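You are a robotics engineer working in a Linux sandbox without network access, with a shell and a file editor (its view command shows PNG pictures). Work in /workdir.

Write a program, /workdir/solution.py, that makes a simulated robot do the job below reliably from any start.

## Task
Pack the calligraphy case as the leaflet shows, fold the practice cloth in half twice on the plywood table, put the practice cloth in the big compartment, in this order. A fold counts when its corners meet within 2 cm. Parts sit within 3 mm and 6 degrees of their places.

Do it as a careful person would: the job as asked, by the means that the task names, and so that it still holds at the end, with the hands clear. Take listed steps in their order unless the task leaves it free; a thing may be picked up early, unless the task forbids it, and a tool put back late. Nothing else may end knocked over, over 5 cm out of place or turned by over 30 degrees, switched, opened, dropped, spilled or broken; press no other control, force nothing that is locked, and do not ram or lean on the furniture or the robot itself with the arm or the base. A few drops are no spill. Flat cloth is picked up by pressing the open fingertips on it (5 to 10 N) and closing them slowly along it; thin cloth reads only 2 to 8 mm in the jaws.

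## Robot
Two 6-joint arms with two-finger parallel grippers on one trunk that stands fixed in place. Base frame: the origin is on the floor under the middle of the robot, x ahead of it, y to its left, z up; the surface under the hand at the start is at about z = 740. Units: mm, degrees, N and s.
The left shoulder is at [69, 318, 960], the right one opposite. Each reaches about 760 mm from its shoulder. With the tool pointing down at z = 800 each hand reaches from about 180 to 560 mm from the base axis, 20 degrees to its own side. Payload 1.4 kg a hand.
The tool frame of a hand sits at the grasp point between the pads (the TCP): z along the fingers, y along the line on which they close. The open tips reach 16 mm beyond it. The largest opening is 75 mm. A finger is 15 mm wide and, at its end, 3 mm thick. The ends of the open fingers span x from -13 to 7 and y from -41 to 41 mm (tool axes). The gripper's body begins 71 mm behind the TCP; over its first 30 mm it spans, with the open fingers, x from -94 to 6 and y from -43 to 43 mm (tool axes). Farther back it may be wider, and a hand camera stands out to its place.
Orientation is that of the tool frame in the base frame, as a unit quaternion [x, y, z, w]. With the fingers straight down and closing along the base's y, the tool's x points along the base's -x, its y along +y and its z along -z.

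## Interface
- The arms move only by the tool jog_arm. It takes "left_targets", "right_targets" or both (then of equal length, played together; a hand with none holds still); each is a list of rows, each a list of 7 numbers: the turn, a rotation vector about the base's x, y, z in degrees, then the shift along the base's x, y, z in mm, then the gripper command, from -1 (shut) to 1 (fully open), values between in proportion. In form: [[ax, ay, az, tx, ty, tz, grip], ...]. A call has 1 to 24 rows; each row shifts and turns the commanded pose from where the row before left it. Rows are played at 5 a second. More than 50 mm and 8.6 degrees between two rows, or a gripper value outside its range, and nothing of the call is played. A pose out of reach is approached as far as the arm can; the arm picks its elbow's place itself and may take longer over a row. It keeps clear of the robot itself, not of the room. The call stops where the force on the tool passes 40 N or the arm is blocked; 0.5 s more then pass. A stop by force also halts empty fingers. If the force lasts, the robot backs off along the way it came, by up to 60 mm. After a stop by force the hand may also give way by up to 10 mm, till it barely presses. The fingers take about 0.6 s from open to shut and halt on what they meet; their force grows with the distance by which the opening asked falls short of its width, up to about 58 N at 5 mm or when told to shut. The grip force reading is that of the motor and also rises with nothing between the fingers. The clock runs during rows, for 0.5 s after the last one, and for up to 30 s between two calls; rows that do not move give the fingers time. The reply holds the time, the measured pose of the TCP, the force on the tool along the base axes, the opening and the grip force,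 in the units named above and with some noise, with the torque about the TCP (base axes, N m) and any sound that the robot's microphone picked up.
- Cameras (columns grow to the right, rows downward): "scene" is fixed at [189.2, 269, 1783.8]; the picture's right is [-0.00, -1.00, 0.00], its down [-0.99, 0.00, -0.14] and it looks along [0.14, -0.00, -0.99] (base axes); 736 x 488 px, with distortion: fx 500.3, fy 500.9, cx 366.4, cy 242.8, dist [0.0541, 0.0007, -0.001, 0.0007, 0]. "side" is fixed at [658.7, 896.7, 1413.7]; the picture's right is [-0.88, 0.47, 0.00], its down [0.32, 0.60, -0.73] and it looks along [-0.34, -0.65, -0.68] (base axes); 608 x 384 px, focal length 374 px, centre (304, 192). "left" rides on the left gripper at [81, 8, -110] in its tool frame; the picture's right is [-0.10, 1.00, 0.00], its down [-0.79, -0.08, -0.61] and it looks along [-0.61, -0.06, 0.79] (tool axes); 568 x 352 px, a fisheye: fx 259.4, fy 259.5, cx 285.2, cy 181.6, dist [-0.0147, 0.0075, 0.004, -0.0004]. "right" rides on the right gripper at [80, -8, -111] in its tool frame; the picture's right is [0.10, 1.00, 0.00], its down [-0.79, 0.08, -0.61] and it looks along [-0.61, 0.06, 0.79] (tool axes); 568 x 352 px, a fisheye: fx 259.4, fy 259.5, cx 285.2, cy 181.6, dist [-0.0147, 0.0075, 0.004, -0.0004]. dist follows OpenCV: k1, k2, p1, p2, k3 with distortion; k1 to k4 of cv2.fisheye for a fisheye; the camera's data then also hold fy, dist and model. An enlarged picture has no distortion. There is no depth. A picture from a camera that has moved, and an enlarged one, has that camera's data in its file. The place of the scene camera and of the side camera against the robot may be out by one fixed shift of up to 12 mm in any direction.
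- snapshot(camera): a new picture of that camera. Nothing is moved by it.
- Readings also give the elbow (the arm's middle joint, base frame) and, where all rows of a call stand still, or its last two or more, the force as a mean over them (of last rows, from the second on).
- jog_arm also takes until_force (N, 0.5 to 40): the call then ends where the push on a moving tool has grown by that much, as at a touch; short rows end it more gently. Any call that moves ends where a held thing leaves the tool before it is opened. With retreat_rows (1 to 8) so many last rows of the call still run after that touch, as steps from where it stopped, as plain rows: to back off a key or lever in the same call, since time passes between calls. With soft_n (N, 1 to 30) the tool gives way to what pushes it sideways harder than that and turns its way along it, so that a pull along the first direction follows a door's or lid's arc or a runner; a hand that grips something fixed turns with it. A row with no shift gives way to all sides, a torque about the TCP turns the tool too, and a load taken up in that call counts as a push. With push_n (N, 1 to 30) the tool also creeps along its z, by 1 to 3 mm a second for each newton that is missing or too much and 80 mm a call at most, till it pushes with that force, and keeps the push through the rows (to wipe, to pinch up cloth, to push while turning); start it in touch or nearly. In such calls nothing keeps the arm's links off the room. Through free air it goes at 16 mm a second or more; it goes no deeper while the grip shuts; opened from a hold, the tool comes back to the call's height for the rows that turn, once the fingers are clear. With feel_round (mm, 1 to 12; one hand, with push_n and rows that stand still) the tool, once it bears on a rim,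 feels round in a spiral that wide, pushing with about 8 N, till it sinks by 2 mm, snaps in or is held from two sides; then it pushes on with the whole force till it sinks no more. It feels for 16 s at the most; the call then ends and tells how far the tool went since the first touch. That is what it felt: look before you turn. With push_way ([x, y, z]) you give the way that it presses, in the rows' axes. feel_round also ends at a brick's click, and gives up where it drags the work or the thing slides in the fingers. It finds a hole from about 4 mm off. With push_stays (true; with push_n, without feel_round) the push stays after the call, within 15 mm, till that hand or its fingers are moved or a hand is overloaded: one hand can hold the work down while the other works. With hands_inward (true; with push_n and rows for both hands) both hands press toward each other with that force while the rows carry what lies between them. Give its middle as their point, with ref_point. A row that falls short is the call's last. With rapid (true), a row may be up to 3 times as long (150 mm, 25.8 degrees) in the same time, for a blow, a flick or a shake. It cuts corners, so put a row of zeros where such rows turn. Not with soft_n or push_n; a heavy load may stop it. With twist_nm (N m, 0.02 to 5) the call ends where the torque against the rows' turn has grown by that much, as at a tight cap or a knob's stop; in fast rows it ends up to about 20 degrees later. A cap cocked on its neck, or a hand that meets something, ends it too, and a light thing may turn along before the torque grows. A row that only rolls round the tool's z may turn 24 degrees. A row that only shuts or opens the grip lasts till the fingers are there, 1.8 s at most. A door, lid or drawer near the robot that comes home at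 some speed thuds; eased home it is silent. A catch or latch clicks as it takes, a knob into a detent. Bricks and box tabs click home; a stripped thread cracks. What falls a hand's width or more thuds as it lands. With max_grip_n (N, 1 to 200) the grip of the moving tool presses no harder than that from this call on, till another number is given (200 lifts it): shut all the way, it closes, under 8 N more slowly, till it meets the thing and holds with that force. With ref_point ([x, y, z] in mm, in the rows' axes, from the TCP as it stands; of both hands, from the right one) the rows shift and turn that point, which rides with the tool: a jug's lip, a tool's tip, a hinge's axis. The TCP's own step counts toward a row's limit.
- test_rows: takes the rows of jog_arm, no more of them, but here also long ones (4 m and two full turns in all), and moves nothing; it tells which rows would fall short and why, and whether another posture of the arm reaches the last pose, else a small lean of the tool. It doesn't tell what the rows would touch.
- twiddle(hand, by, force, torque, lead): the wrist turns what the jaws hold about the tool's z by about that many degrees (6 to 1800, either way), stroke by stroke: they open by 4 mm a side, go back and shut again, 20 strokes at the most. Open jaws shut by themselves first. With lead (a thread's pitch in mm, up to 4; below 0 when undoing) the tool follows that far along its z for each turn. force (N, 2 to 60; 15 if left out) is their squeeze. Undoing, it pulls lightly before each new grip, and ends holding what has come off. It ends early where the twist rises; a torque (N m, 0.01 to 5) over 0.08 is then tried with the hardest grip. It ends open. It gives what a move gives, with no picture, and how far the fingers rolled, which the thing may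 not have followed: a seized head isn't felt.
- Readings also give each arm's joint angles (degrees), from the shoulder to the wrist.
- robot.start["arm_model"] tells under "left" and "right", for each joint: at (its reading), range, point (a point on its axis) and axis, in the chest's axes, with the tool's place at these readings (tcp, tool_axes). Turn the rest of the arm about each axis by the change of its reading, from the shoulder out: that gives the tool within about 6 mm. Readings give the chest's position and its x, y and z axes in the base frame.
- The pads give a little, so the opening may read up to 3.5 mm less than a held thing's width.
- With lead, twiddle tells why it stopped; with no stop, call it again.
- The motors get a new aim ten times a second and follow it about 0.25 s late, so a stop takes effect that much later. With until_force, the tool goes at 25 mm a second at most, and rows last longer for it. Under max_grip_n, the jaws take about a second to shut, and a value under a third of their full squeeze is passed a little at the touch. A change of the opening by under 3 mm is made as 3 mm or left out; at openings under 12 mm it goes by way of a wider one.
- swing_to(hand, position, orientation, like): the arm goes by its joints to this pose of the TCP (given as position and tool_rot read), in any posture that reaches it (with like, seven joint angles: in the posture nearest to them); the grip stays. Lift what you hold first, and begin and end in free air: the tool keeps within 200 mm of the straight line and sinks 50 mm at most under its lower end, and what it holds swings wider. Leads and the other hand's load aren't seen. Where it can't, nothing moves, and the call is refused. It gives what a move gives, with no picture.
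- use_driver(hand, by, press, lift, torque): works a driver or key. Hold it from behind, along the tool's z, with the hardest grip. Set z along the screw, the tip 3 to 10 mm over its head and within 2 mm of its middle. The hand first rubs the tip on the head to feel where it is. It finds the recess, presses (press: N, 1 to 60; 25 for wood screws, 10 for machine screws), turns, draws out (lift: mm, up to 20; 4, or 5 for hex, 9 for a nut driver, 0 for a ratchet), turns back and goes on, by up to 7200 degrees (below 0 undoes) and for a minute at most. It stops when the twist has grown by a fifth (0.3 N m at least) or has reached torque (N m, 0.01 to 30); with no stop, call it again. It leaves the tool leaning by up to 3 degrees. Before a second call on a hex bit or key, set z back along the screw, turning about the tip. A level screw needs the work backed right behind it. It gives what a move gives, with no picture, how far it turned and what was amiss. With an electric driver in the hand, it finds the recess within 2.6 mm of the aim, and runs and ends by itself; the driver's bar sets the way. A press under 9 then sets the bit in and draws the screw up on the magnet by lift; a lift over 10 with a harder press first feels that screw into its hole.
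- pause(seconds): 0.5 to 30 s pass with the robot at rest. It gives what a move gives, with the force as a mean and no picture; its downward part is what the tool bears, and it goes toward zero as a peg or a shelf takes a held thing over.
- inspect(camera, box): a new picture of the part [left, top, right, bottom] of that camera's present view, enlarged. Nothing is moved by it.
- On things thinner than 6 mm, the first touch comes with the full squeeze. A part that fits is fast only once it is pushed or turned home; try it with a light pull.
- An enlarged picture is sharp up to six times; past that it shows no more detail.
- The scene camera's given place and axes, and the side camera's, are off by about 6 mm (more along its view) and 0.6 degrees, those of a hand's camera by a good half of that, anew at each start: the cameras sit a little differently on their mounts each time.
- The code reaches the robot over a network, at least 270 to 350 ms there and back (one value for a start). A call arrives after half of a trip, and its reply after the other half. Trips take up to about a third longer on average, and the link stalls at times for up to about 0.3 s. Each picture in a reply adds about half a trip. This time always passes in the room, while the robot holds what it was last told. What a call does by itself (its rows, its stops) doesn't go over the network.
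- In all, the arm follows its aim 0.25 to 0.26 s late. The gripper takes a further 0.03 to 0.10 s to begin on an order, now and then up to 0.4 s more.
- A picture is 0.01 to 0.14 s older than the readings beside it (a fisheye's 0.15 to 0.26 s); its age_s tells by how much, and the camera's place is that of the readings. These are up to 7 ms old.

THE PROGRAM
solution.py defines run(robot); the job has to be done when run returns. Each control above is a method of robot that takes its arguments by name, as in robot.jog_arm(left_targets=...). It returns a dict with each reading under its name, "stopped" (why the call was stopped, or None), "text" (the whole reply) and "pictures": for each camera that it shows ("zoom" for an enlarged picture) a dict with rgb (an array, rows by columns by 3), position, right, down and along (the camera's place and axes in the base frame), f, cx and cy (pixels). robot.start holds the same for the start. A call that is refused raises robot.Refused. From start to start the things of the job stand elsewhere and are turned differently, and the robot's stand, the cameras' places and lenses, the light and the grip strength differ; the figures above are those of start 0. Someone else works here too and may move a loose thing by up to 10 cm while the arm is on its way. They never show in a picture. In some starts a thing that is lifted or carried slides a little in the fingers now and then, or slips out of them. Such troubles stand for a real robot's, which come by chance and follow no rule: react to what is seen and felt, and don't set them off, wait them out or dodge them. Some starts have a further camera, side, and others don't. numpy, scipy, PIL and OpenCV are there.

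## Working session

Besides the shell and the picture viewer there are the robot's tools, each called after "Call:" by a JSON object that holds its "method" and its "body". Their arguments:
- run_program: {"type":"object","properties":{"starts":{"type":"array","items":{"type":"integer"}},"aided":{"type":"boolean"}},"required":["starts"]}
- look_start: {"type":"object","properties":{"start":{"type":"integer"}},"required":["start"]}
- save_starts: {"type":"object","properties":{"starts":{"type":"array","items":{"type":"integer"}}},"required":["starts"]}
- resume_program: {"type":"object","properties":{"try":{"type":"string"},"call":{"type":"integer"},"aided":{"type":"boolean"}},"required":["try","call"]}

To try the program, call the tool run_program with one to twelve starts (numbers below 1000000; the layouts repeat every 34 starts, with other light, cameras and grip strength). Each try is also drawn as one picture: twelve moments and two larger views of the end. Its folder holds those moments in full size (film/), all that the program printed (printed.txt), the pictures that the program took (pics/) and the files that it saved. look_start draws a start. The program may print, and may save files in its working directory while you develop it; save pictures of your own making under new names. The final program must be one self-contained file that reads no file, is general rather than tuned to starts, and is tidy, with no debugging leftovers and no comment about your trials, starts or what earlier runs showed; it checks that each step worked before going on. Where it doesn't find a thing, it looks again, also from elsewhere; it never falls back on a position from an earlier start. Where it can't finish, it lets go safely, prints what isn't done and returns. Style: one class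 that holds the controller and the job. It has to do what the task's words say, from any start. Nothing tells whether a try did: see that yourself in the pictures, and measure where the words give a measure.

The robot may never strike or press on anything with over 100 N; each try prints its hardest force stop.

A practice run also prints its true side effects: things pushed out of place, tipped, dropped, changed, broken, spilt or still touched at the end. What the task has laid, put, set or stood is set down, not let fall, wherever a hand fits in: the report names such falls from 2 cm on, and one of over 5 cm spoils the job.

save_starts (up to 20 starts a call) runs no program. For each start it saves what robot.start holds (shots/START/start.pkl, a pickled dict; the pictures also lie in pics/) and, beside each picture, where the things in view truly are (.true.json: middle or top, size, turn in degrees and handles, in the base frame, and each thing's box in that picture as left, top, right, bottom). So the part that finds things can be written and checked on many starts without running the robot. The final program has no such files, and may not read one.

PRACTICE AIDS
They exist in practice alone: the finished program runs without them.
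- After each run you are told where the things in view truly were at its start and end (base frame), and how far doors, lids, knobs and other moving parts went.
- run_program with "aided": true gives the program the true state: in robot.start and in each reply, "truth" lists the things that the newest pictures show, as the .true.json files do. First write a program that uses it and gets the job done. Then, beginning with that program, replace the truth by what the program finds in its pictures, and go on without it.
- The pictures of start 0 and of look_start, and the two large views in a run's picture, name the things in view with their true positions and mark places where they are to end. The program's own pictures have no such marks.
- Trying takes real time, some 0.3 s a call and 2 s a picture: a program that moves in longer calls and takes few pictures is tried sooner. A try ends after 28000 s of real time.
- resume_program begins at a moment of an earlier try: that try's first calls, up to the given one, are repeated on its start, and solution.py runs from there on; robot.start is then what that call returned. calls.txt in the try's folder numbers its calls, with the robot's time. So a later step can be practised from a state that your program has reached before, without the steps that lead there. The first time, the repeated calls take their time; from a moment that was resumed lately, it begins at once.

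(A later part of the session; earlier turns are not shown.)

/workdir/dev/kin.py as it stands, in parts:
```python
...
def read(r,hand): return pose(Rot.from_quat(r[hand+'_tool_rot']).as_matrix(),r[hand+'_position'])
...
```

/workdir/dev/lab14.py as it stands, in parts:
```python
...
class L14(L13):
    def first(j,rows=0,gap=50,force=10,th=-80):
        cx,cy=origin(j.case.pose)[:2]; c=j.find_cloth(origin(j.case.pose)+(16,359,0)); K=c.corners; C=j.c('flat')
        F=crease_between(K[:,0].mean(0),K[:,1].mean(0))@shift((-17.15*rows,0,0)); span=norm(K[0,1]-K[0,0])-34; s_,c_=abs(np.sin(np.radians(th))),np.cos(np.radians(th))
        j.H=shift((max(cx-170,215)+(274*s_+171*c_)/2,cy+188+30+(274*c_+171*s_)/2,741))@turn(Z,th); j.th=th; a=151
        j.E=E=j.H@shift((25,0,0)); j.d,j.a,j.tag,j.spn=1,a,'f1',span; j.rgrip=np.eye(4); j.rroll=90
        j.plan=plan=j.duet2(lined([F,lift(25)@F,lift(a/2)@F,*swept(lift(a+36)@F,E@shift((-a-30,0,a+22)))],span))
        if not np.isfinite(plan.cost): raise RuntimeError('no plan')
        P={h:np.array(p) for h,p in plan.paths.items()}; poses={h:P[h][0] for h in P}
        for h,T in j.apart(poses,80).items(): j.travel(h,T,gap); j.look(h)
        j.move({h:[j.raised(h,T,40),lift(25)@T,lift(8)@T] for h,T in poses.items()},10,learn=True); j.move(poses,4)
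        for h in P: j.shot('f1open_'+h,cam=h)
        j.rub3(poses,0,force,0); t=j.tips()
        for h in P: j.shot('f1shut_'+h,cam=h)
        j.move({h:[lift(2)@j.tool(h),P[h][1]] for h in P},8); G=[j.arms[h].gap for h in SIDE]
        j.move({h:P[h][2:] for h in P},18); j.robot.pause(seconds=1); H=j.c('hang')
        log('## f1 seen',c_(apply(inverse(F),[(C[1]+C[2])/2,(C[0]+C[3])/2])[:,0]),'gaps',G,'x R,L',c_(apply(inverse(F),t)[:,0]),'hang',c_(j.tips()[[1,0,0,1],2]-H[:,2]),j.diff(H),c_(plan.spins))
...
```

```bash
cd /workdir; cat dev/lab13.py; cat dev/lab12.py; cat dev/t71.py; cat dev/lg.sh
```

```text
from lab12 import *
def low(a,r,z,top=0): return [(-30,a+8+top,r),(0,a-20+top,r),(a/2,a/2,r),(a-22,24,r),(a-5,z+3,r),(a+20,z,r)]
class L13(L12):
    def start3(j,inner,out=2,gap=50,x=400):
        cx,cy=origin(j.case.pose)[:2]; c=j.find_cloth(origin(j.H),j.th); K=c.corners; u=unit(K[1].mean(0)-K[0].mean(0))
        O=shift(K[0].mean(0))@turn(Z,heading(u)); low,top,_=open_edge(j.view,O); P=j.outline; Q=apply(inverse(O),P); spine=Q[np.abs(Q[:,1])<15,0].max()
        left,right=apply(O,(top-out,0,0)),apply(O,(spine-inner,0,0)); span=norm(left-right); F=crease_between(right,left); a=137-gap/2+6
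        j.E=j.E2=E=shift((x,cy+188+125,741)); j.d,j.a,j.tag,j.spn=-1,a,'f2',span; j.rgrip=np.eye(4); j.rroll=90
        f=lined([F,lift(25)@F,lift(a/2)@F,*swept(lift(a+36)@F,E@shift((a+30,0,a+22)))],span)
        j.plan=plan=j.duet2(f)
        if not np.isfinite(plan.cost): raise RuntimeError('no plan')
        P={h:np.array(p) for h,p in plan.paths.items()}; poses={h:P[h][0] for h in P}
        for h,T in j.apart(poses,80).items(): j.travel(h,T,gap); j.look(h)
        j.move({h:[j.raised(h,T,40),lift(25)@T,lift(8)@T] for h,T in poses.items()},10,learn=True); j.move(poses,4)
        for h in P: j.shot('f2open_'+h,cam=h)
        j.rub3(poses,0,10,0); t=j.tips()
        j.move({h:[lift(2)@j.tool(h),P[h][1]] for h in P},8)
        for h in P: j.shot('f2up_'+h,cam=h)
        log('## f2 inner',inner,'out',out,'edges',low,round(top),spine.round(),'gaps L,R',[j.arms[h].gap for h in SIDE],'x R,L',apply(inverse(F),t)[:,0].round(1),'span',round(span),c_(plan.spins),c_(plan.angles[0]))
        j.move({h:P[h][2:] for h in P},18); j.robot.pause(seconds=1); G=j.c('hang'); log('## hang',c_(j.tips()[1,2]-G[:,2]),j.diff(G))
        for h in P: j.shot('f2hang_'+h,cam=h)
    def lay2(s,name,pts):
        s.way([(pts[0][0],max(s.a+22,pts[0][1]),pts[0][2])],16); p=s.way(pts); C=s.c('b')
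        log('##',name,s.diff(C),'roll',c_(pts[-1][2]-p.angles[-1][[1,3]]),'z',c_(s.tips()[::-1,2]-s.E[2,3]))
        for h in SIDE: s.shot(s.tag+'down_'+h,cam=h)
        return C
    def free2(s,near):
        s.move({h:lift(5)@s.tool(h) for h in SIDE},6); opening(s,20); back={h:lift(6)@s.tool(h)@lift(-28) for h in SIDE}; clear=s.apart(back,70)
        s.move({h:[back[h],clear[h]] for h in SIDE},12); C=s.c('free'); log('##',s.tag,'FREE',s.diff(C),'spread',round(norm(C[:,None]-C).max())); s.see(s.tag,near,0); checkpoint(s,s.tag)
    def carry2(s,tag,E,roll=32,gap=58,low=2,out=5,span=124):
        c=s.find_cloth(apply(s.E2,(55,0,0)),0); S=c.frame@shift((-c.size[0]/2,0,0)); a=c.size[0]-18
        F=S@shift((-out,0,low))@turn(Y,-roll)@shift((gap/2,0,0)); F0=shift(flatz(origin(F)))@shift(-origin(S))@S; R=turn(Y,-roll)
        s.plan=plan=s.duet2(lined([F,lift(25)@F,lift(a/2+10)@F0@R,*(swept(lift(a+50)@F0,E@shift((a+30,0,a+45)))@R)],span))
        if not np.isfinite(plan.cost): raise RuntimeError('no plan '+tag)
        P={k:np.array(p) for k,p in plan.paths.items()}; poses={k:P[k][0] for k in P}; s.E,s.a,s.tag,s.spn=E,a,tag,span
        for k,T in s.apart(poses,90).items(): s.travel(k,T,gap); s.look(k)
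        s.move({k:[lift(15)@T@lift(-40),T@lift(-25),T@lift(-8)] for k,T in poses.items()},10,learn=True); s.move(poses,4)
        for k in P: s.shot(tag+'open_'+k,cam=k)
        opening(s,0,8); s.move({k:[lift(2)@s.tool(k),P[k][1]] for k in P},8); G=[s.arms[k].gap for k in SIDE]
        s.move({h:P[h][2:] for h in P},18); s.robot.pause(seconds=1); C=s.c('hang'); log('##',tag,'gaps',G,'size',c.size.round(),'hang',c_(s.tips()[1,2]-C[:,2]),s.diff(C))
from lab11 import *
def lined(F,span): return {h:np.array(F)@shift((0,SIDE[h]*span/2,0)) for h in SIDE}
class L12(L11):
    def postures2(self,hand,end,spin,field,last):
        tilt,roll=grid(np.arange(-45,46,5),[0] if last is None else np.arange(-60,61,5))
        T=end@turn(Y,roll)@fingertips(spin,tilt)
        margin=np.minimum(self.reach_margin(hand,T),self.reach_margin(hand,lift(12)@T))
        cost=(tilt/20)**2+(roll/12)**2+np.maximum(0,9-margin)
        if last is not None: cost+=((tilt-last[0])/12)**2+((roll-last[1])/20)**2
        best=np.flatnonzero(margin>2.5); best=best[cost[best].argsort()[:80]]
        points,keep_off=hand_points(0,50 if last is None else 26)
        room=(headroom(field,apply(T[best],points))-keep_off)[:,points[:,2]<-12].min(1,initial=99)
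        cost=(cost[best]+np.maximum(0,6-room))[room>0]; best=best[room>0]
        return Record(poses=T[best],costs=cost,angles=np.c_[tilt,roll][best])
    def duet2(self,frames,before=None):
        field=np.maximum(self.obstacles(),widened(height_field([self.trunk]),12)); best=Record(cost=np.inf)
        for spins in ([before.spins] if before else zip(*grid((90,-90),(90,-90)))):
            plan=Record(cost=0,paths={h:[] for h in SIDE},spins=spins,last=before.last if before else [None,None],angles=[])
            for ends in zip(frames['left'],frames['right']):
                left,right=both=[self.postures2(*a,field,l) for *a,l in zip(SIDE,ends,spins,plan.last)]
                room=clearance(left.poses,right.poses); costs=left.costs[:,None]+right.costs+np.maximum(0,35-room)/2; costs[~(room>8)]=np.inf
                plan.cost+=costs.min(initial=np.inf)*(3 if plan.last[0] is None else 1)
                if plan.cost>=best.cost: break
                chosen=np.unravel_index(costs.argmin(),costs.shape)
                for h,o,k in zip(SIDE,both,chosen): plan.paths[h].append(o.poses[k])
                plan.last=[o.angles[k] for o,k in zip(both,chosen)]; plan.angles.append(np.r_[tuple(plan.last)])
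            best=min(best,plan,key=lambda p:p.cost)
        return best
    def run_plan(s,frames,pace):
        plan=s.duet2(frames,s.plan)
        if not np.isfinite(plan.cost): raise RuntimeError('no plan')
        s.plan=plan; s.move(plan.paths,pace); return plan
    def way(s,pts,pace=8):
        P=np.array(pts,float); B=s.E@shift(np.c_[s.d*(P[:,0]-s.a),0*P[:,0],P[:,1]]); f=lined(B,s.spn)
        return s.run_plan({'left':f['left']@turn(Y,s.d*P[:,2]),'right':f['right']@turn(Y,s.d*np.minimum(P[:,2],s.rroll))@s.rgrip},pace)
    def lay2(s,name,pts):
        s.way([(pts[0][0],s.a+22,pts[0][2])],16); s.robot.pause(seconds=.6); H=s.c('h'); p=s.way(pts); C=s.c('b')
        log('##',name,'hang',s.diff(H),'end',s.diff(C),'roll',c_(np.array(pts)[[1,-1],2]-np.array(p.angles)[[1,-1],1]))
        for h in SIDE: s.shot(s.tag+'down_'+h,cam=h)
        return C
    def up2(s,roll): s.way([(s.a/2,s.a/2+10,roll)],16)
    def start3(j,lean,inner,out=2,gap=50):
        cx,cy=origin(j.case.pose)[:2]; c=j.find_cloth(origin(j.H),j.th); K=c.corners; u=unit(K[1].mean(0)-K[0].mean(0))
        O=shift(K[0].mean(0))@turn(Z,heading(u)); low,top,_=open_edge(j.view,O); P=j.outline; Q=apply(inverse(O),P); spine=Q[np.abs(Q[:,1])<15,0].max()
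        left,right=apply(O,(top-out,0,0)),apply(O,(spine-inner,0,0)); span=norm(left-right); F=crease_between(right,left); a=137-gap/2+6
        j.E=j.E2=E=shift((370,cy+188+140,741)); j.d,j.a,j.tag,j.spn=-1,a,'f2',span
        j.rgrip=turn(Z,90)@turn(Y,-lean) if lean else np.eye(4); j.rroll=0 if lean else 25
        f=lined([F,lift(25)@F,lift(a/2)@F,*swept(lift(a+36)@F,E@shift((a+40,0,a+22)))],span); f['right']=f['right']@j.rgrip
        if lean:
            shut=lift(4)@f['right'][0]; f['right'][0]=shift(u*(inner+6))@f['right'][0]@shift((gap/2,0,0))
        j.plan=plan=j.duet2(f)
        if not np.isfinite(plan.cost): raise RuntimeError('no plan')
        P={h:np.array(p) for h,p in plan.paths.items()}; poses={h:P[h][0] for h in P}
        for h,T in j.apart(poses,80).items(): j.travel(h,T,gap); j.look(h)
        j.move({h:[j.raised(h,T,40),lift(25)@T,lift(8)@T] for h,T in poses.items()},10,learn=True); j.move(poses,4)
        for h in P: j.shot('f2open_'+h,cam=h)
        if lean:
            j.rub3(['left'],gap,10,0); t=np.linspace(0,1,10)[1:]
            j.move({'right':shift(np.outer(t,origin(shut-f['right'][0])))@poses['right']},20,{'right':np.r_[gap*(1-t),0]/37.5-1}); j.set_gap('right',0,2)
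            j.rub3(['left'],0,10,0)
        else: j.rub3(poses,0,10,0)
        t=j.tips()
        for h in P: j.shot('f2shut_'+h,cam=h)
        j.move({h:[lift(2)@j.tool(h),P[h][1]] for h in P},8)
        log('## f2 lean',lean,'inner',inner,'edges',low,round(top),spine.round(),'gaps L,R',[j.arms[h].gap for h in SIDE],'x R,L',apply(inverse(F),t)[:,0].round(1),'span',round(span),plan.spins,c_(plan.angles[0]))
        j.move({h:P[h][2:] for h in P},18); j.robot.pause(seconds=1); G=j.c('hang'); log('## hang',c_(j.tips()[1,2]-G[:,2]),j.diff(G))
        for h in P: j.shot('f2hang_'+h,cam=h)
    def find_cloth(s,near,yaw=0):
        for hand in SIDE: s.park(hand,50)
        inside=near[1]<apply(s.case.pose,(0,188,0))[1]; s.view=s.scene_view(near,640)
        P=cloth_outline(s.view,near,s.table,[s.leaflet,*s.bodies(s.case if inside else None)]); s.outline=np.c_[P,np.full(len(P),741)]
        return cloth_shape(P,yaw)
    def free2(s,near):
        opening(s,24); poses={h:s.tool(h) for h in SIDE}; back={h:shift(s.E[:3,1]*-25)@T if h=='right' and not s.rroll else T@lift(-20) for h,T in poses.items()}; clear=s.apart(back,70)
        s.move({h:[back[h],clear[h]] for h in SIDE},12); log('##',s.tag,'free',s.diff(s.c('free'))); s.see(s.tag,near,0); checkpoint(s,s.tag)
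def drag(a,r,more=30): return [(-30,a+8,r),(0,a-20,r),(a/2,a/2,r),(a-15,28,r),(a-15+more,22,r)]
def even(a,r,D=12,end=None): return [(-60,a+12,r),(-40,a-D,r),(20,a-D,r),(D+35,a-D-25,r),(a/2+10,a/2,r),(a-8,20,r if end is None else end)]
from lab14 import *
import glob
d='/workdir/runs/035_start173'
ck=glob.glob(d+f'/ck_*_f1.pkl')[0]
R=Replay(d); j=L14.__new__(L14); j.robot=R; restore(j,ck); R.until=None
R.k=[k for k,c in enumerate(R.c) if c[0]=='inspect'][2]
for m in('park','travel','look','shot','rub3','set_gap','send'): setattr(j,m,lambda *a,**k:1)
def mv(paths,*a,**k): assert all(j.reach_margin(h,np.reshape(p,(-1,4,4))).min()>-2.5 for h,p in paths.items())
j.move=mv; j.c=lambda t:np.zeros((4,3)); R.pause=lambda **k:0
print(R.c[R.k][0])
j.find_cloth=lambda near:cloth_shape(np.float32([(x,y) for x in(240,583) for y in(36,310)]),0)
j.first(); print(j.plan.cost,c_(j.plan.angles)); j.lay2('x',low(j.a,15,5)); print(j.plan.cost,c_(j.plan.angles)); j.loose()
for b,sp in((50,170),(75,150),(110,170),(50,230)): j.stroke(b,sp,[20,20],5); print(j.plan.cost,c_(j.plan.angles))
#!/bin/bash
for d in $(ls -d /workdir/runs/$1_start* | sort -t t -k3 -n); do echo "== ${d##*start}"; grep '##' $d/log.txt | sed 's/^[^#]*## //' | grep -v "${2:-^steep \[\|^f1 pinch\|^f1 hang}" | sed 's/np.int64//g' | cut -c1-150; done
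```

```bash
cd /workdir/dev; python - <<'E'
s=open('lab14.py').read()
s=s.replace("s_,c_=abs(np.sin(np.radians(th))),np.cos(np.radians(th))","sn,cs=abs(np.sin(np.radians(th))),np.cos(np.radians(th))").replace("(274*s_+171*c_)/2,cy+188+30+(274*c_+171*s_)/2","(274*sn+171*cs)/2,cy+188+30+(274*cs+171*sn)/2")
open('lab14.py','w').write(s)
E
time python t71.py 2>&1 | tail -20 | cut -c1-220; cat lab5.py lab6.py | head -80
```

```text
inspect
[  0     0] ## f1 seen [-412,-412] gaps [30.3, 30.3] x R,L [-167,-167] hang [983,979,979,983] [[0,0],[0,0]] [90,90]
29.326388888888893 [[-5,0,10,0],[-5,0,10,0],[-5,0,10,0],[-5,0,15,-10],[-5,-5,15,-5],[0,-5,15,-5],[5,-5,20,0],[5,-10,20,5],[10,-10,20,20],[10,-10,5,40]]
[  0     0] ## x [[0,0],[0,0]] roll [30,0] z [242,238]
28.650955216660037 [[5,-15,5,25],[5,-15,10,20],[0,-10,15,10],[-5,-20,0,10],[-5,-20,0,10],[0,-15,5,15]]
Traceback (most recent call last):
  File "/workdir/dev/t71.py", line 12, in <module>
    j.first(); print(j.plan.cost,c_(j.plan.angles)); j.lay2('x',low(j.a,15,5)); print(j.plan.cost,c_(j.plan.angles)); j.loose()
                                                                                                                      ~~~~~~~^^
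  File "/workdir/dev/lab14.py", line 36, in loose
    s.move({h:lift(5)@s.tool(h) for h in SIDE},6); opening(s,20); s.move({h:lift(6)@s.tool(h)@lift(-28) for h in SIDE},12); C=s.c('free'); log('##',s.tag,'loose',s.diff(C))
                                                                  ~~~~~~^^^^^^^^^^^^^^^^^^^^^^^^^^^^^^^^^^^^^^^^^^^^^^^^^^
  File "/workdir/dev/t71.py", line 8, in mv
    def mv(paths,*a,**k): assert all(j.reach_margin(h,np.reshape(p,(-1,4,4))).min()>-2.5 for h,p in paths.items())
                                 ~~~^^^^^^^^^^^^^^^^^^^^^^^^^^^^^^^^^^^^^^^^^^^^^^^^^^^^^^^^^^^^^^^^^^^^^^^^^^^^^^
AssertionError
from lab3 import *
def xy(v): return np.round(np.array(v)[...,:2]).astype(int).tolist()
def flatz(P,z=741): return np.array(P)*(1,1,0)+(0,0,z)
def doubling(A,E,L,hold,base=0):
    """closed-finger frames: A pinch edge, E open edge at the end"""
    hang=L-hold; top=[lift(hang+14)@A@shift((hold+20,0,0)),E@shift((-8,0,hang+14))]
    spin=heading((inverse(A)@E)[:3,X]); steps=np.linspace(0,1,2+int(max(abs(spin)/15,norm(origin(top[1]-top[0]))/70)))[:,None]
    car=shift(origin(top[0])+steps*origin(top[1]-top[0])-origin(A))@A@turn(Z,spin*steps[:,0]); lay=L/2+22
    return [A@shift((hold,0,25)),A@shift((hold+20,0,hang/2)),*car,E@shift((lay/2,0,hang+6-lay/2)),E@shift((lay,0,hang+4-lay)),E@shift((lay*.6+hold*.4,0,(hang-lay)*.8+10)),E@shift((hold+14,0,32)),E@shift((hold,0,14+base)),E@shift((hold,0,5+base))]
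class Lab5(Lab3):
    def rub3(s,hands,gap,force,slide):
        for _ in range(4):
            steps=2+int(max(abs(s.arms[h].gap-gap) for h in hands)/6); closed=np.r_[np.zeros(4),np.linspace(0,1,steps),1]; rows=np.arange(len(closed)); cmds={}; grips={}
            for h in hands:
                arm=s.arms[h]; lead=backward(h,arm.command)-arm.q; pressing=-np.degrees(force*levers(h,arm.q,16*UP)/1000/STIFFNESS)
                leads=lead+np.outer(np.minimum((rows+1)/3,1),pressing-lead); way=backward(h,shift(np.outer(closed*(arm.gap-gap),slide))@forward(h,arm.q))
                fr=np.clip((way-arm.q)/.5,-1,1)*LEADS[1]*.8
                cmds[h]=lift(0.3*(rows%2))@forward(h,way+leads+fr); grips[h]=np.clip((arm.gap+(gap-arm.gap)*closed)/37.5-1,-1,1)
            if s.send(cmds,grips): return
    def tips(s): return np.array([apply(s.tool(h),16*UP) for h in ('right','left')])
    def grab(s,tag,A,span,gap,flap,force,frames,slide=1):
        plan=s.duet(np.array([A@shift((flap+gap/2,0,0)),*frames]),span)
        if not np.isfinite(plan.cost): log('NO PLAN',tag); raise RuntimeError('no plan '+tag)
        P={h:np.array(p) for h,p in plan.paths.items()}; poses={h:P[h][0] for h in P}
        log('PLAN',tag,round(plan.cost),{h:[(int(heading(-T[:3,0])),int(angle_between(T[:3,2],-UP))) for T in P[h][::3]] for h in SIDE})
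        for h,T in s.apart(poses,80).items(): s.travel(h,T,gap); s.look(h)
        s.move({h:[s.raised(h,T,35),lift(18)@T,lift(8)@T] for h,T in poses.items()},10,learn=True); s.move(poses,4)
        s.rub3(poses,0,force,A[:3,0]/2*slide); C=s.c(tag+' shut'); t=s.tips()
        s.move({h:[lift(2)@s.tool(h),P[h][1]] for h in P},8); U=s.c(tag+' up')
        log('GRAB',tag,gap,flap,force,'gaps',[s.arms[h].gap for h in('right','left')],'tips shut',xy(apply(inverse(A),t)),'corners up',apply(inverse(A),U).round().astype(int).tolist())
        for h in P: s.shot(tag+'up_'+h,cam=h)
        return P
    def drop(s,tag,E,gap,force,slide=1):
        C=s.c(tag+' down'); t=s.tips()
        for h in SIDE: s.shot(tag+'down_'+h,cam=h)
        s.rub3(SIDE,gap,force,E[:3,0]/2*slide); O=s.c(tag+' open'); t1=s.tips()
        for h in SIDE: s.shot(tag+'open_'+h,cam=h)
        poses={h:s.tool(h) for h in SIDE}; clear=s.apart(poses,80)
        s.move({h:[lift(6)@T,s.raised(h,T,40),clear[h]] for h,T in poses.items()},12); F=s.c(tag+' free'); I=inverse(E)
        log('DROP',tag,gap,force,'tips',xy(apply(I,t)),xy(apply(I,t1)),'corners down',xy(apply(I,C)),'open',xy(apply(I,O)),'free',xy(apply(I,F)),'z',F[:,2].round().tolist())
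    def double(s,tag,A,E,L,span,gap,flap,force,rel,bottom,base=0):
        P=s.grab(tag,A,span,gap,flap,force,doubling(A,E,L,gap+flap,base))
        s.move({h:P[h][2:-6] for h in P},16); s.robot.pause(seconds=1); s.c(tag+' hang'); s.shot(tag+'hang',s.tips().mean(0)-150*UP,700,'side')
        s.move({h:P[h][-6:-4] for h in P},12); C=s.c(tag+' laid')
        for h in P: s.shot(tag+'laid_'+h,cam=h)
        s.shot(tag+'laid',origin(E),600); B=bottom(C); E2=crease_between(*flatz(B)); D=E2@inverse(E)
        log('LAID',tag,'corners',apply(inverse(E),C).round().astype(int).tolist(),'turn',round(heading(D[:3,0]),1))
        s.move({h:D@P[h][-4:-2] for h in P},10); s.c(tag+' near')
        for h in P: s.shot(tag+'near_'+h,cam=h)
        s.move({h:D@P[h][-2:] for h in P},6); s.drop(tag,E2,*rel); return E2
    def rub3(s,hands,gap,force,slide):
        def pressed(h,n):
            arm=s.arms[h]; lev=levers(h,arm.q,16*UP); lead=backward(h,arm.command)-arm.q
            want=-np.degrees(force*lev/1000/STIFFNESS)+np.where(lev>0,LEADS[0],LEADS[1])*np.minimum(np.abs(lev)/60,1)
            return lift(0.3*(np.arange(n)%2))@forward(h,arm.q+lead+np.outer(np.minimum((np.arange(n)+1)/3,1),want-lead))
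        z0=s.tips()[:,2]; s.send({h:pressed(h,4) for h in hands}); z1=s.tips()[:,2]
        for _ in range(4):
            steps=2+int(max(abs(s.arms[h].gap-gap) for h in hands)/6); closed=np.r_[np.zeros(2),np.linspace(0,1,steps),1]
            if s.send({h:pressed(h,len(closed)) for h in hands},{h:np.clip((s.arms[h].gap+(gap-s.arms[h].gap)*closed)/37.5-1,-1,1) for h in hands}): break
        log('PRESS z',z0.round(1),z1.round(1),s.tips()[:,2].round(1),'roll',[round(90-angle_between(s.tool(h)[:3,1],UP),1) for h in('right','left')])
def opening(j,gap,rows=3):
    for _ in range(3):
        if j.send({h:np.repeat(j.arms[h].command[None],rows+1,0) for h in SIDE},{h:np.r_[np.linspace(j.arms[h].grip,gap/37.5-1,rows+1)[1:],gap/37.5-1] for h in SIDE}): break
from lab5 import *
def swept(A,B):
    spin=heading((inverse(A)@B)[:3,X]); steps=np.linspace(0,1,2+int(max(abs(spin)/15,norm(origin(B-A))/70)))[:,None]
    return shift(steps*origin(B-A)+origin(A))@shift(-origin(A))@A@turn(Z,spin*steps[:,0])
def at(F,*xz): return [F@shift((x,0,z)) for x,z in xz]
class L6(Lab5):
    def grab(s,tag,A,span,gap,flap,force,frames,rise):
        F=A@shift((flap+gap/2,0,0)); plan=s.duet(np.array([F,F@shift((8,0,25+rise)),*frames]),span)
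        if not np.isfinite(plan.cost): raise RuntimeError('no plan '+tag)
        P={h:np.array(p) for h,p in plan.paths.items()}; poses={h:P[h][0] for h in P}
        log('PLAN',tag,round(plan.cost),{h:[(int(heading(-T[:3,0])),int(angle_between(T[:3,2],-UP))) for T in P[h][::3]] for h in SIDE})
        for h,T in s.apart(poses,80).items(): s.travel(h,T,gap); s.look(h)
        s.move({h:[s.raised(h,T,35),lift(18)@T,lift(8)@T] for h,T in poses.items()},10,learn=True); s.move(poses,4)
        s.rub3(poses,7 if rise else 0,force,0); C=s.c(tag+' shut')
        if rise: s.move({h:lift(rise)@s.tool(h) for h in P},4); opening(s,0,2)
        s.move({h:[lift(2)@s.tool(h),P[h][1]] for h in P},8); U=s.c(tag+' up')
        for h in P: s.shot(tag+'up_'+h,cam=h)
real	0m2.995s
user	0m2.561s
sys	0m0.352s
```

```bash
cd /workdir; cat dev/lab11.py; cat src/38_cloth_model.py; wc -l src/*; ls dev | tr '\n' ' '
```

```text
from lab10 import *
def profile(view,frame,xs,ys):
    P=apply(frame,np.stack(np.broadcast_arrays(xs[:,None],ys,0.),-1))
    return np.median(tints(sample(view.picture['rgb'],project(view,P)))-view.white,axis=1)
def open_edge(view,frame):
    """x of the lower and of the upper layer's edge"""
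    xs=np.arange(-30,70,.5); t=profile(view,frame,xs,np.arange(-22,23,2.)); red=t[:,0]
    k=np.flatnonzero((red<.3)&(np.abs(t[:,1]-.07)<.17))[0]; rest=slice(k+14,k+100); line=k+14+red[rest].argmax()
    return xs[k],xs[line]-BORDER,t
BORDER=13.7
class L11(L10):
    def find_cloth(s,near,yaw=0):
        for hand in SIDE: s.park(hand,50)
        inside=near[1]<apply(s.case.pose,(0,188,0))[1]; s.view=s.scene_view(near,640)
        return cloth_shape(cloth_outline(s.view,near,s.table,[s.leaflet,*s.bodies(s.case if inside else None)]),yaw)
    def fold_one(j):
        j.start1(1); X={'left':-15.,'right':-29.}
        for k in range(3):
            Q=apply(inverse(j.E),j.steep(X,0)); m={'left':Q[3,0]-Q[0,0]+2,'right':Q[2,0]-Q[1,0]+3}
            if max(map(abs,m.values()))<7 or k==2: break
            for h in X: X[h]+=.45*m[h]
            j.up()
        j.done(origin(j.H),j.th)
    def start2(j,rows,gap,force,out,rolls,inner=18):
        cx,cy=origin(j.case.pose)[:2]; c=j.find_cloth(origin(j.H),j.th); K=c.corners; u=unit(K[1].mean(0)-K[0].mean(0))
        O=shift(K[0].mean(0))@turn(Z,heading(u)); low,top,_=open_edge(j.view,O)
        left,right=apply(O,(top-out,0,0)),K[1].mean(0)-inner*u; span=norm(left-right); F=lift(1)@crease_between(right,left)@shift((17.1*rows,0,0)); j.span=span
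        log('## edges',low,top,'size',c.size.round(),'out',out)
        j.E2=shift((340,cy+188+140,741)); j.hold('f2',F,j.E2,-1,span,137-gap/2+6+17*rows,gap,force,rolls)
if __name__=='__main__':
    import glob
    for st in (3,37,71,105,139,173,207):
        d=f'/workdir/runs/032_start{st}'; ck=glob.glob(d+'/ck_*_f1.pkl')[0]; n=int(ck.split('_')[-2]); R=Replay(d); j=L11.__new__(L11); j.robot=R; restore(j,ck)
        R.k=[k for k,c in enumerate(R.c) if c[0]=='inspect' and k>=n][0]-1; j.park=lambda *a:0
        c=j.find_cloth(origin(j.H),j.th); K=c.corners; u=unit(K[1].mean(0)-K[0].mean(0)); O=shift(K[0].mean(0))@turn(Z,heading(u)); low,top,t=open_edge(j.view,O)
        print(st,low,top,c.size.round(),(t[30:110:3,2]*100).round().astype(int).tolist())
# ------------------------------------------------------------------------------------------- cloth

CLOTH = np.array([343.0, 274.0])
INSET = 14.0


def fingertips(yaw, tilt):
    """The tool pose that has the lower edge of the fingertips at the origin."""
    T = hand_pose(np.zeros(3), yaw, tilt)
    return lift(5.6 * np.abs(T[..., 2, 0])) @ T @ lift(-16)


def clearance(left, right):
    """The room between the arms for each pair of tool poses, with balls standing for the links."""
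    balls = []
    for hand, T in zip(SIDE, (left, right)):
        top, elbow, bend, wrist = map(origin, chain(hand, backward(hand, T))[1:5])
        arm = np.stack([top, (top + elbow) / 2, elbow, (elbow + bend) / 2, bend, wrist], -2)
        tool = apply(T, [(0, 0, 0), (-22, 0, -38), (-58, 0, -90), (-25, 0, -90), (81, 0, -110)])
        balls.append(np.concatenate([arm, tool], -2))
    radii = np.array([70, 70, 84, 66, 80, 76, 20, 34, 50, 50, 44])
    return (norm(balls[0][:, None, :, None] - balls[1][:, None]) - radii[:, None] - radii).min((2, 3))


def draping(start, end, flap, side):
    """Frames of a crease that is lifted at one place and laid down at another.

    The crease runs along a frame's y. Its flaps, which are so long, come to lie on the given side
    of the last frame's x.
    """
    hung = [lift(flap + 10) @ start, end @ shift((side * (flap + 12), 0, flap + 10))]
    spin = heading((inverse(start) @ end)[:3, X])
    steps = np.linspace(0, 1, 2 + int(max(abs(spin) / 15, norm(origin(hung[1] - hung[0])) / 70)))[:, None]
    carried = (shift(origin(hung[0]) + steps * origin(hung[1] - hung[0]) - origin(start))
               @ start @ turn(Z, spin * steps[:, 0]))
    return np.array([start, *(lift(np.array([25, flap / 2])) @ start), *carried,
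                     *(end @ shift([(side * out, 0, up) for out, up in
                                    ((0.7 * flap + 10, 0.7 * flap + 4), (0.35 * flap + 10, 0.35 * flap + 6),
                                     (14, 12), (0, 7))]))])


def cloth_outline(view, centre, table, blanked):
    """The points round the largest patch of the cloth's colour near a place."""
    low = centre[:2] - 280
    tint = tints(plan_view(view, low, low + 560, TABLE + 4, 1.0)) - view.white
    red, blue, bright = np.moveaxis(cv2.GaussianBlur(tint, (3, 3), 0), -1, 0)
    mask = np.uint8((red < 0.3) & (np.abs(blue - 0.07) < 0.17) & (bright > -1))
    mask *= cover(np.zeros_like(mask), table - low, 1)
    for body in blanked:
        cover(mask, shadow(view, apply(body.pose, body.shape.points), TABLE + 4) - low, 0)
    for operation in (cv2.MORPH_CLOSE, cv2.MORPH_OPEN):
        mask = cv2.morphologyEx(mask, operation, np.ones((7, 7)))
    outlines, _ = cv2.findContours(mask, cv2.RETR_EXTERNAL, cv2.CHAIN_APPROX_NONE)
    return np.float32(low + max(outlines, key=cv2.contourArea, default=np.zeros((1, 1, 2)))[:, 0, ::-1])


def cloth_shape(points, yaw):
    """The rectangle round an outline, turned about by yaw, and the outline's corners.

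    The corners are indexed by their side along the rectangle's x, then y, the lower first.
    """
    middle, _, angle = cv2.minAreaRect(points)
    frame = shift((*middle, TABLE + 1)) @ turn(Z, yaw + (angle - yaw + 45) % 90 - 45)
    points = np.c_[points, np.full(len(points), TABLE + 1)]
    flat = apply(inverse(frame), points)[:, :2]
    corners = points[[[(flat @ (x, y)).argmax() for y in (-1, 1)] for x in (-1, 1)]]
    return Record(frame=frame, size=np.ptp(flat, axis=0), corners=corners,
                  area=cv2.contourArea(np.float32(flat)))


def crease_between(right, left):
    return shift((right + left) / 2) @ turn(Z, heading(left - right) - 90)


  189 src/10_geometry.py
  296 src/20_vision.py
  192 src/30_things.py
   60 src/35_ground.py
  269 src/37_search.py
   74 src/38_cloth_model.py
  373 src/40_control.py
   75 src/50_find.py
  343 src/60_parts.py
   92 src/70_cloth.py
 1963 total
V.pkl V2.pkl __pycache__ ba.py build.py cam.py colours.pkl data.py ed.py exp.py fitcase.py fr.py g.py kin.py l.py lab.py lab10.py lab11.py lab12.py lab13.py lab14.py lab3.py lab4.py lab5.py lab6.py lab7.py lab8.py lab9.py lg.sh m.py main.py mont.py moved.py o.txt o1.txt o2.txt rig.py rp.py s7.py sol_pack.py t1.py t10.py t11.py t12.py t13.py t14.py t15.py t16.py t17.py t18.py t19.py t2.py t20.py t21.py t22.py t23.py t24.py t25.py t26.py t27.py t28.py t29.py t3.py t30.py t31.py t32.py t33.py t34.py t35.py t36.py t4.py t40.py t41.py t42.py t43.py t44.py t45.py t46.py t47.py t48.py t49.py t5.py t50.py t51.py t52.py t53.py t6.py t60.py t61.py t7.py t70.py t71.py t72.py t8.py t9.py trace_.py truth.py vis.py why.py world.py zm.py 
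```

```bash
cd /workdir/dev; sed -i 's/; j.loose()$//' t71.py; python t71.py 2>&1 | tail -8 | cut -c1-220
```

```text
                                                       ~~~~~~~~^^^^^^^^^^^^^^^^
  File "/workdir/dev/lab14.py", line 33, in stroke
    s.move({h:[lift(3)@s.tool(h),lift(40)@s.tool(h)] for h in SIDE},8); C2=s.c('s2')
    ~~~~~~^^^^^^^^^^^^^^^^^^^^^^^^^^^^^^^^^^^^^^^^^^^^^^^^^^^^^^^^^^^^
  File "/workdir/dev/t71.py", line 8, in mv
    def mv(paths,*a,**k): assert all(j.reach_margin(h,np.reshape(p,(-1,4,4))).min()>-2.5 for h,p in paths.items())
                                 ~~~^^^^^^^^^^^^^^^^^^^^^^^^^^^^^^^^^^^^^^^^^^^^^^^^^^^^^^^^^^^^^^^^^^^^^^^^^^^^^^
AssertionError
```

```bash
cd /workdir/dev; sed -i 's/^def mv(paths.*/def mv(paths,*a,**k): pass/' t71.py; python t71.py 2>&1 | tail -8 | cut -c1-220
```

```text
[  0     0] ## stroke [20,20] cmd [140,140] gone [0,0] z [242,238] moved [0,0,0,0] then [0,0,0,0] [[0,0],[0,0]]
13.406926507531665 [[-15,-20,15,15],[-15,-20,15,15]]
[  0     0] ## stroke [20,20] cmd [140,140] gone [0,0] z [242,238] moved [0,0,0,0] then [0,0,0,0] [[0,0],[0,0]]
14.583333333333336 [[-20,-20,15,20],[-20,-20,15,20]]
[  0     0] ## stroke [20,20] cmd [140,140] gone [0,0] z [242,238] moved [0,0,0,0] then [0,0,0,0] [[0,0],[0,0]]
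15.637265602475988 [[-15,-20,10,20],[-15,-20,10,20]]
[  0     0] ## stroke [20,20] cmd [140,140] gone [0,0] z [242,238] moved [0,0,0,0] then [0,0,0,0] [[0,0],[0,0]]
8.375000000000002 [[-10,-10,0,20],[-10,-10,0,20]]
```

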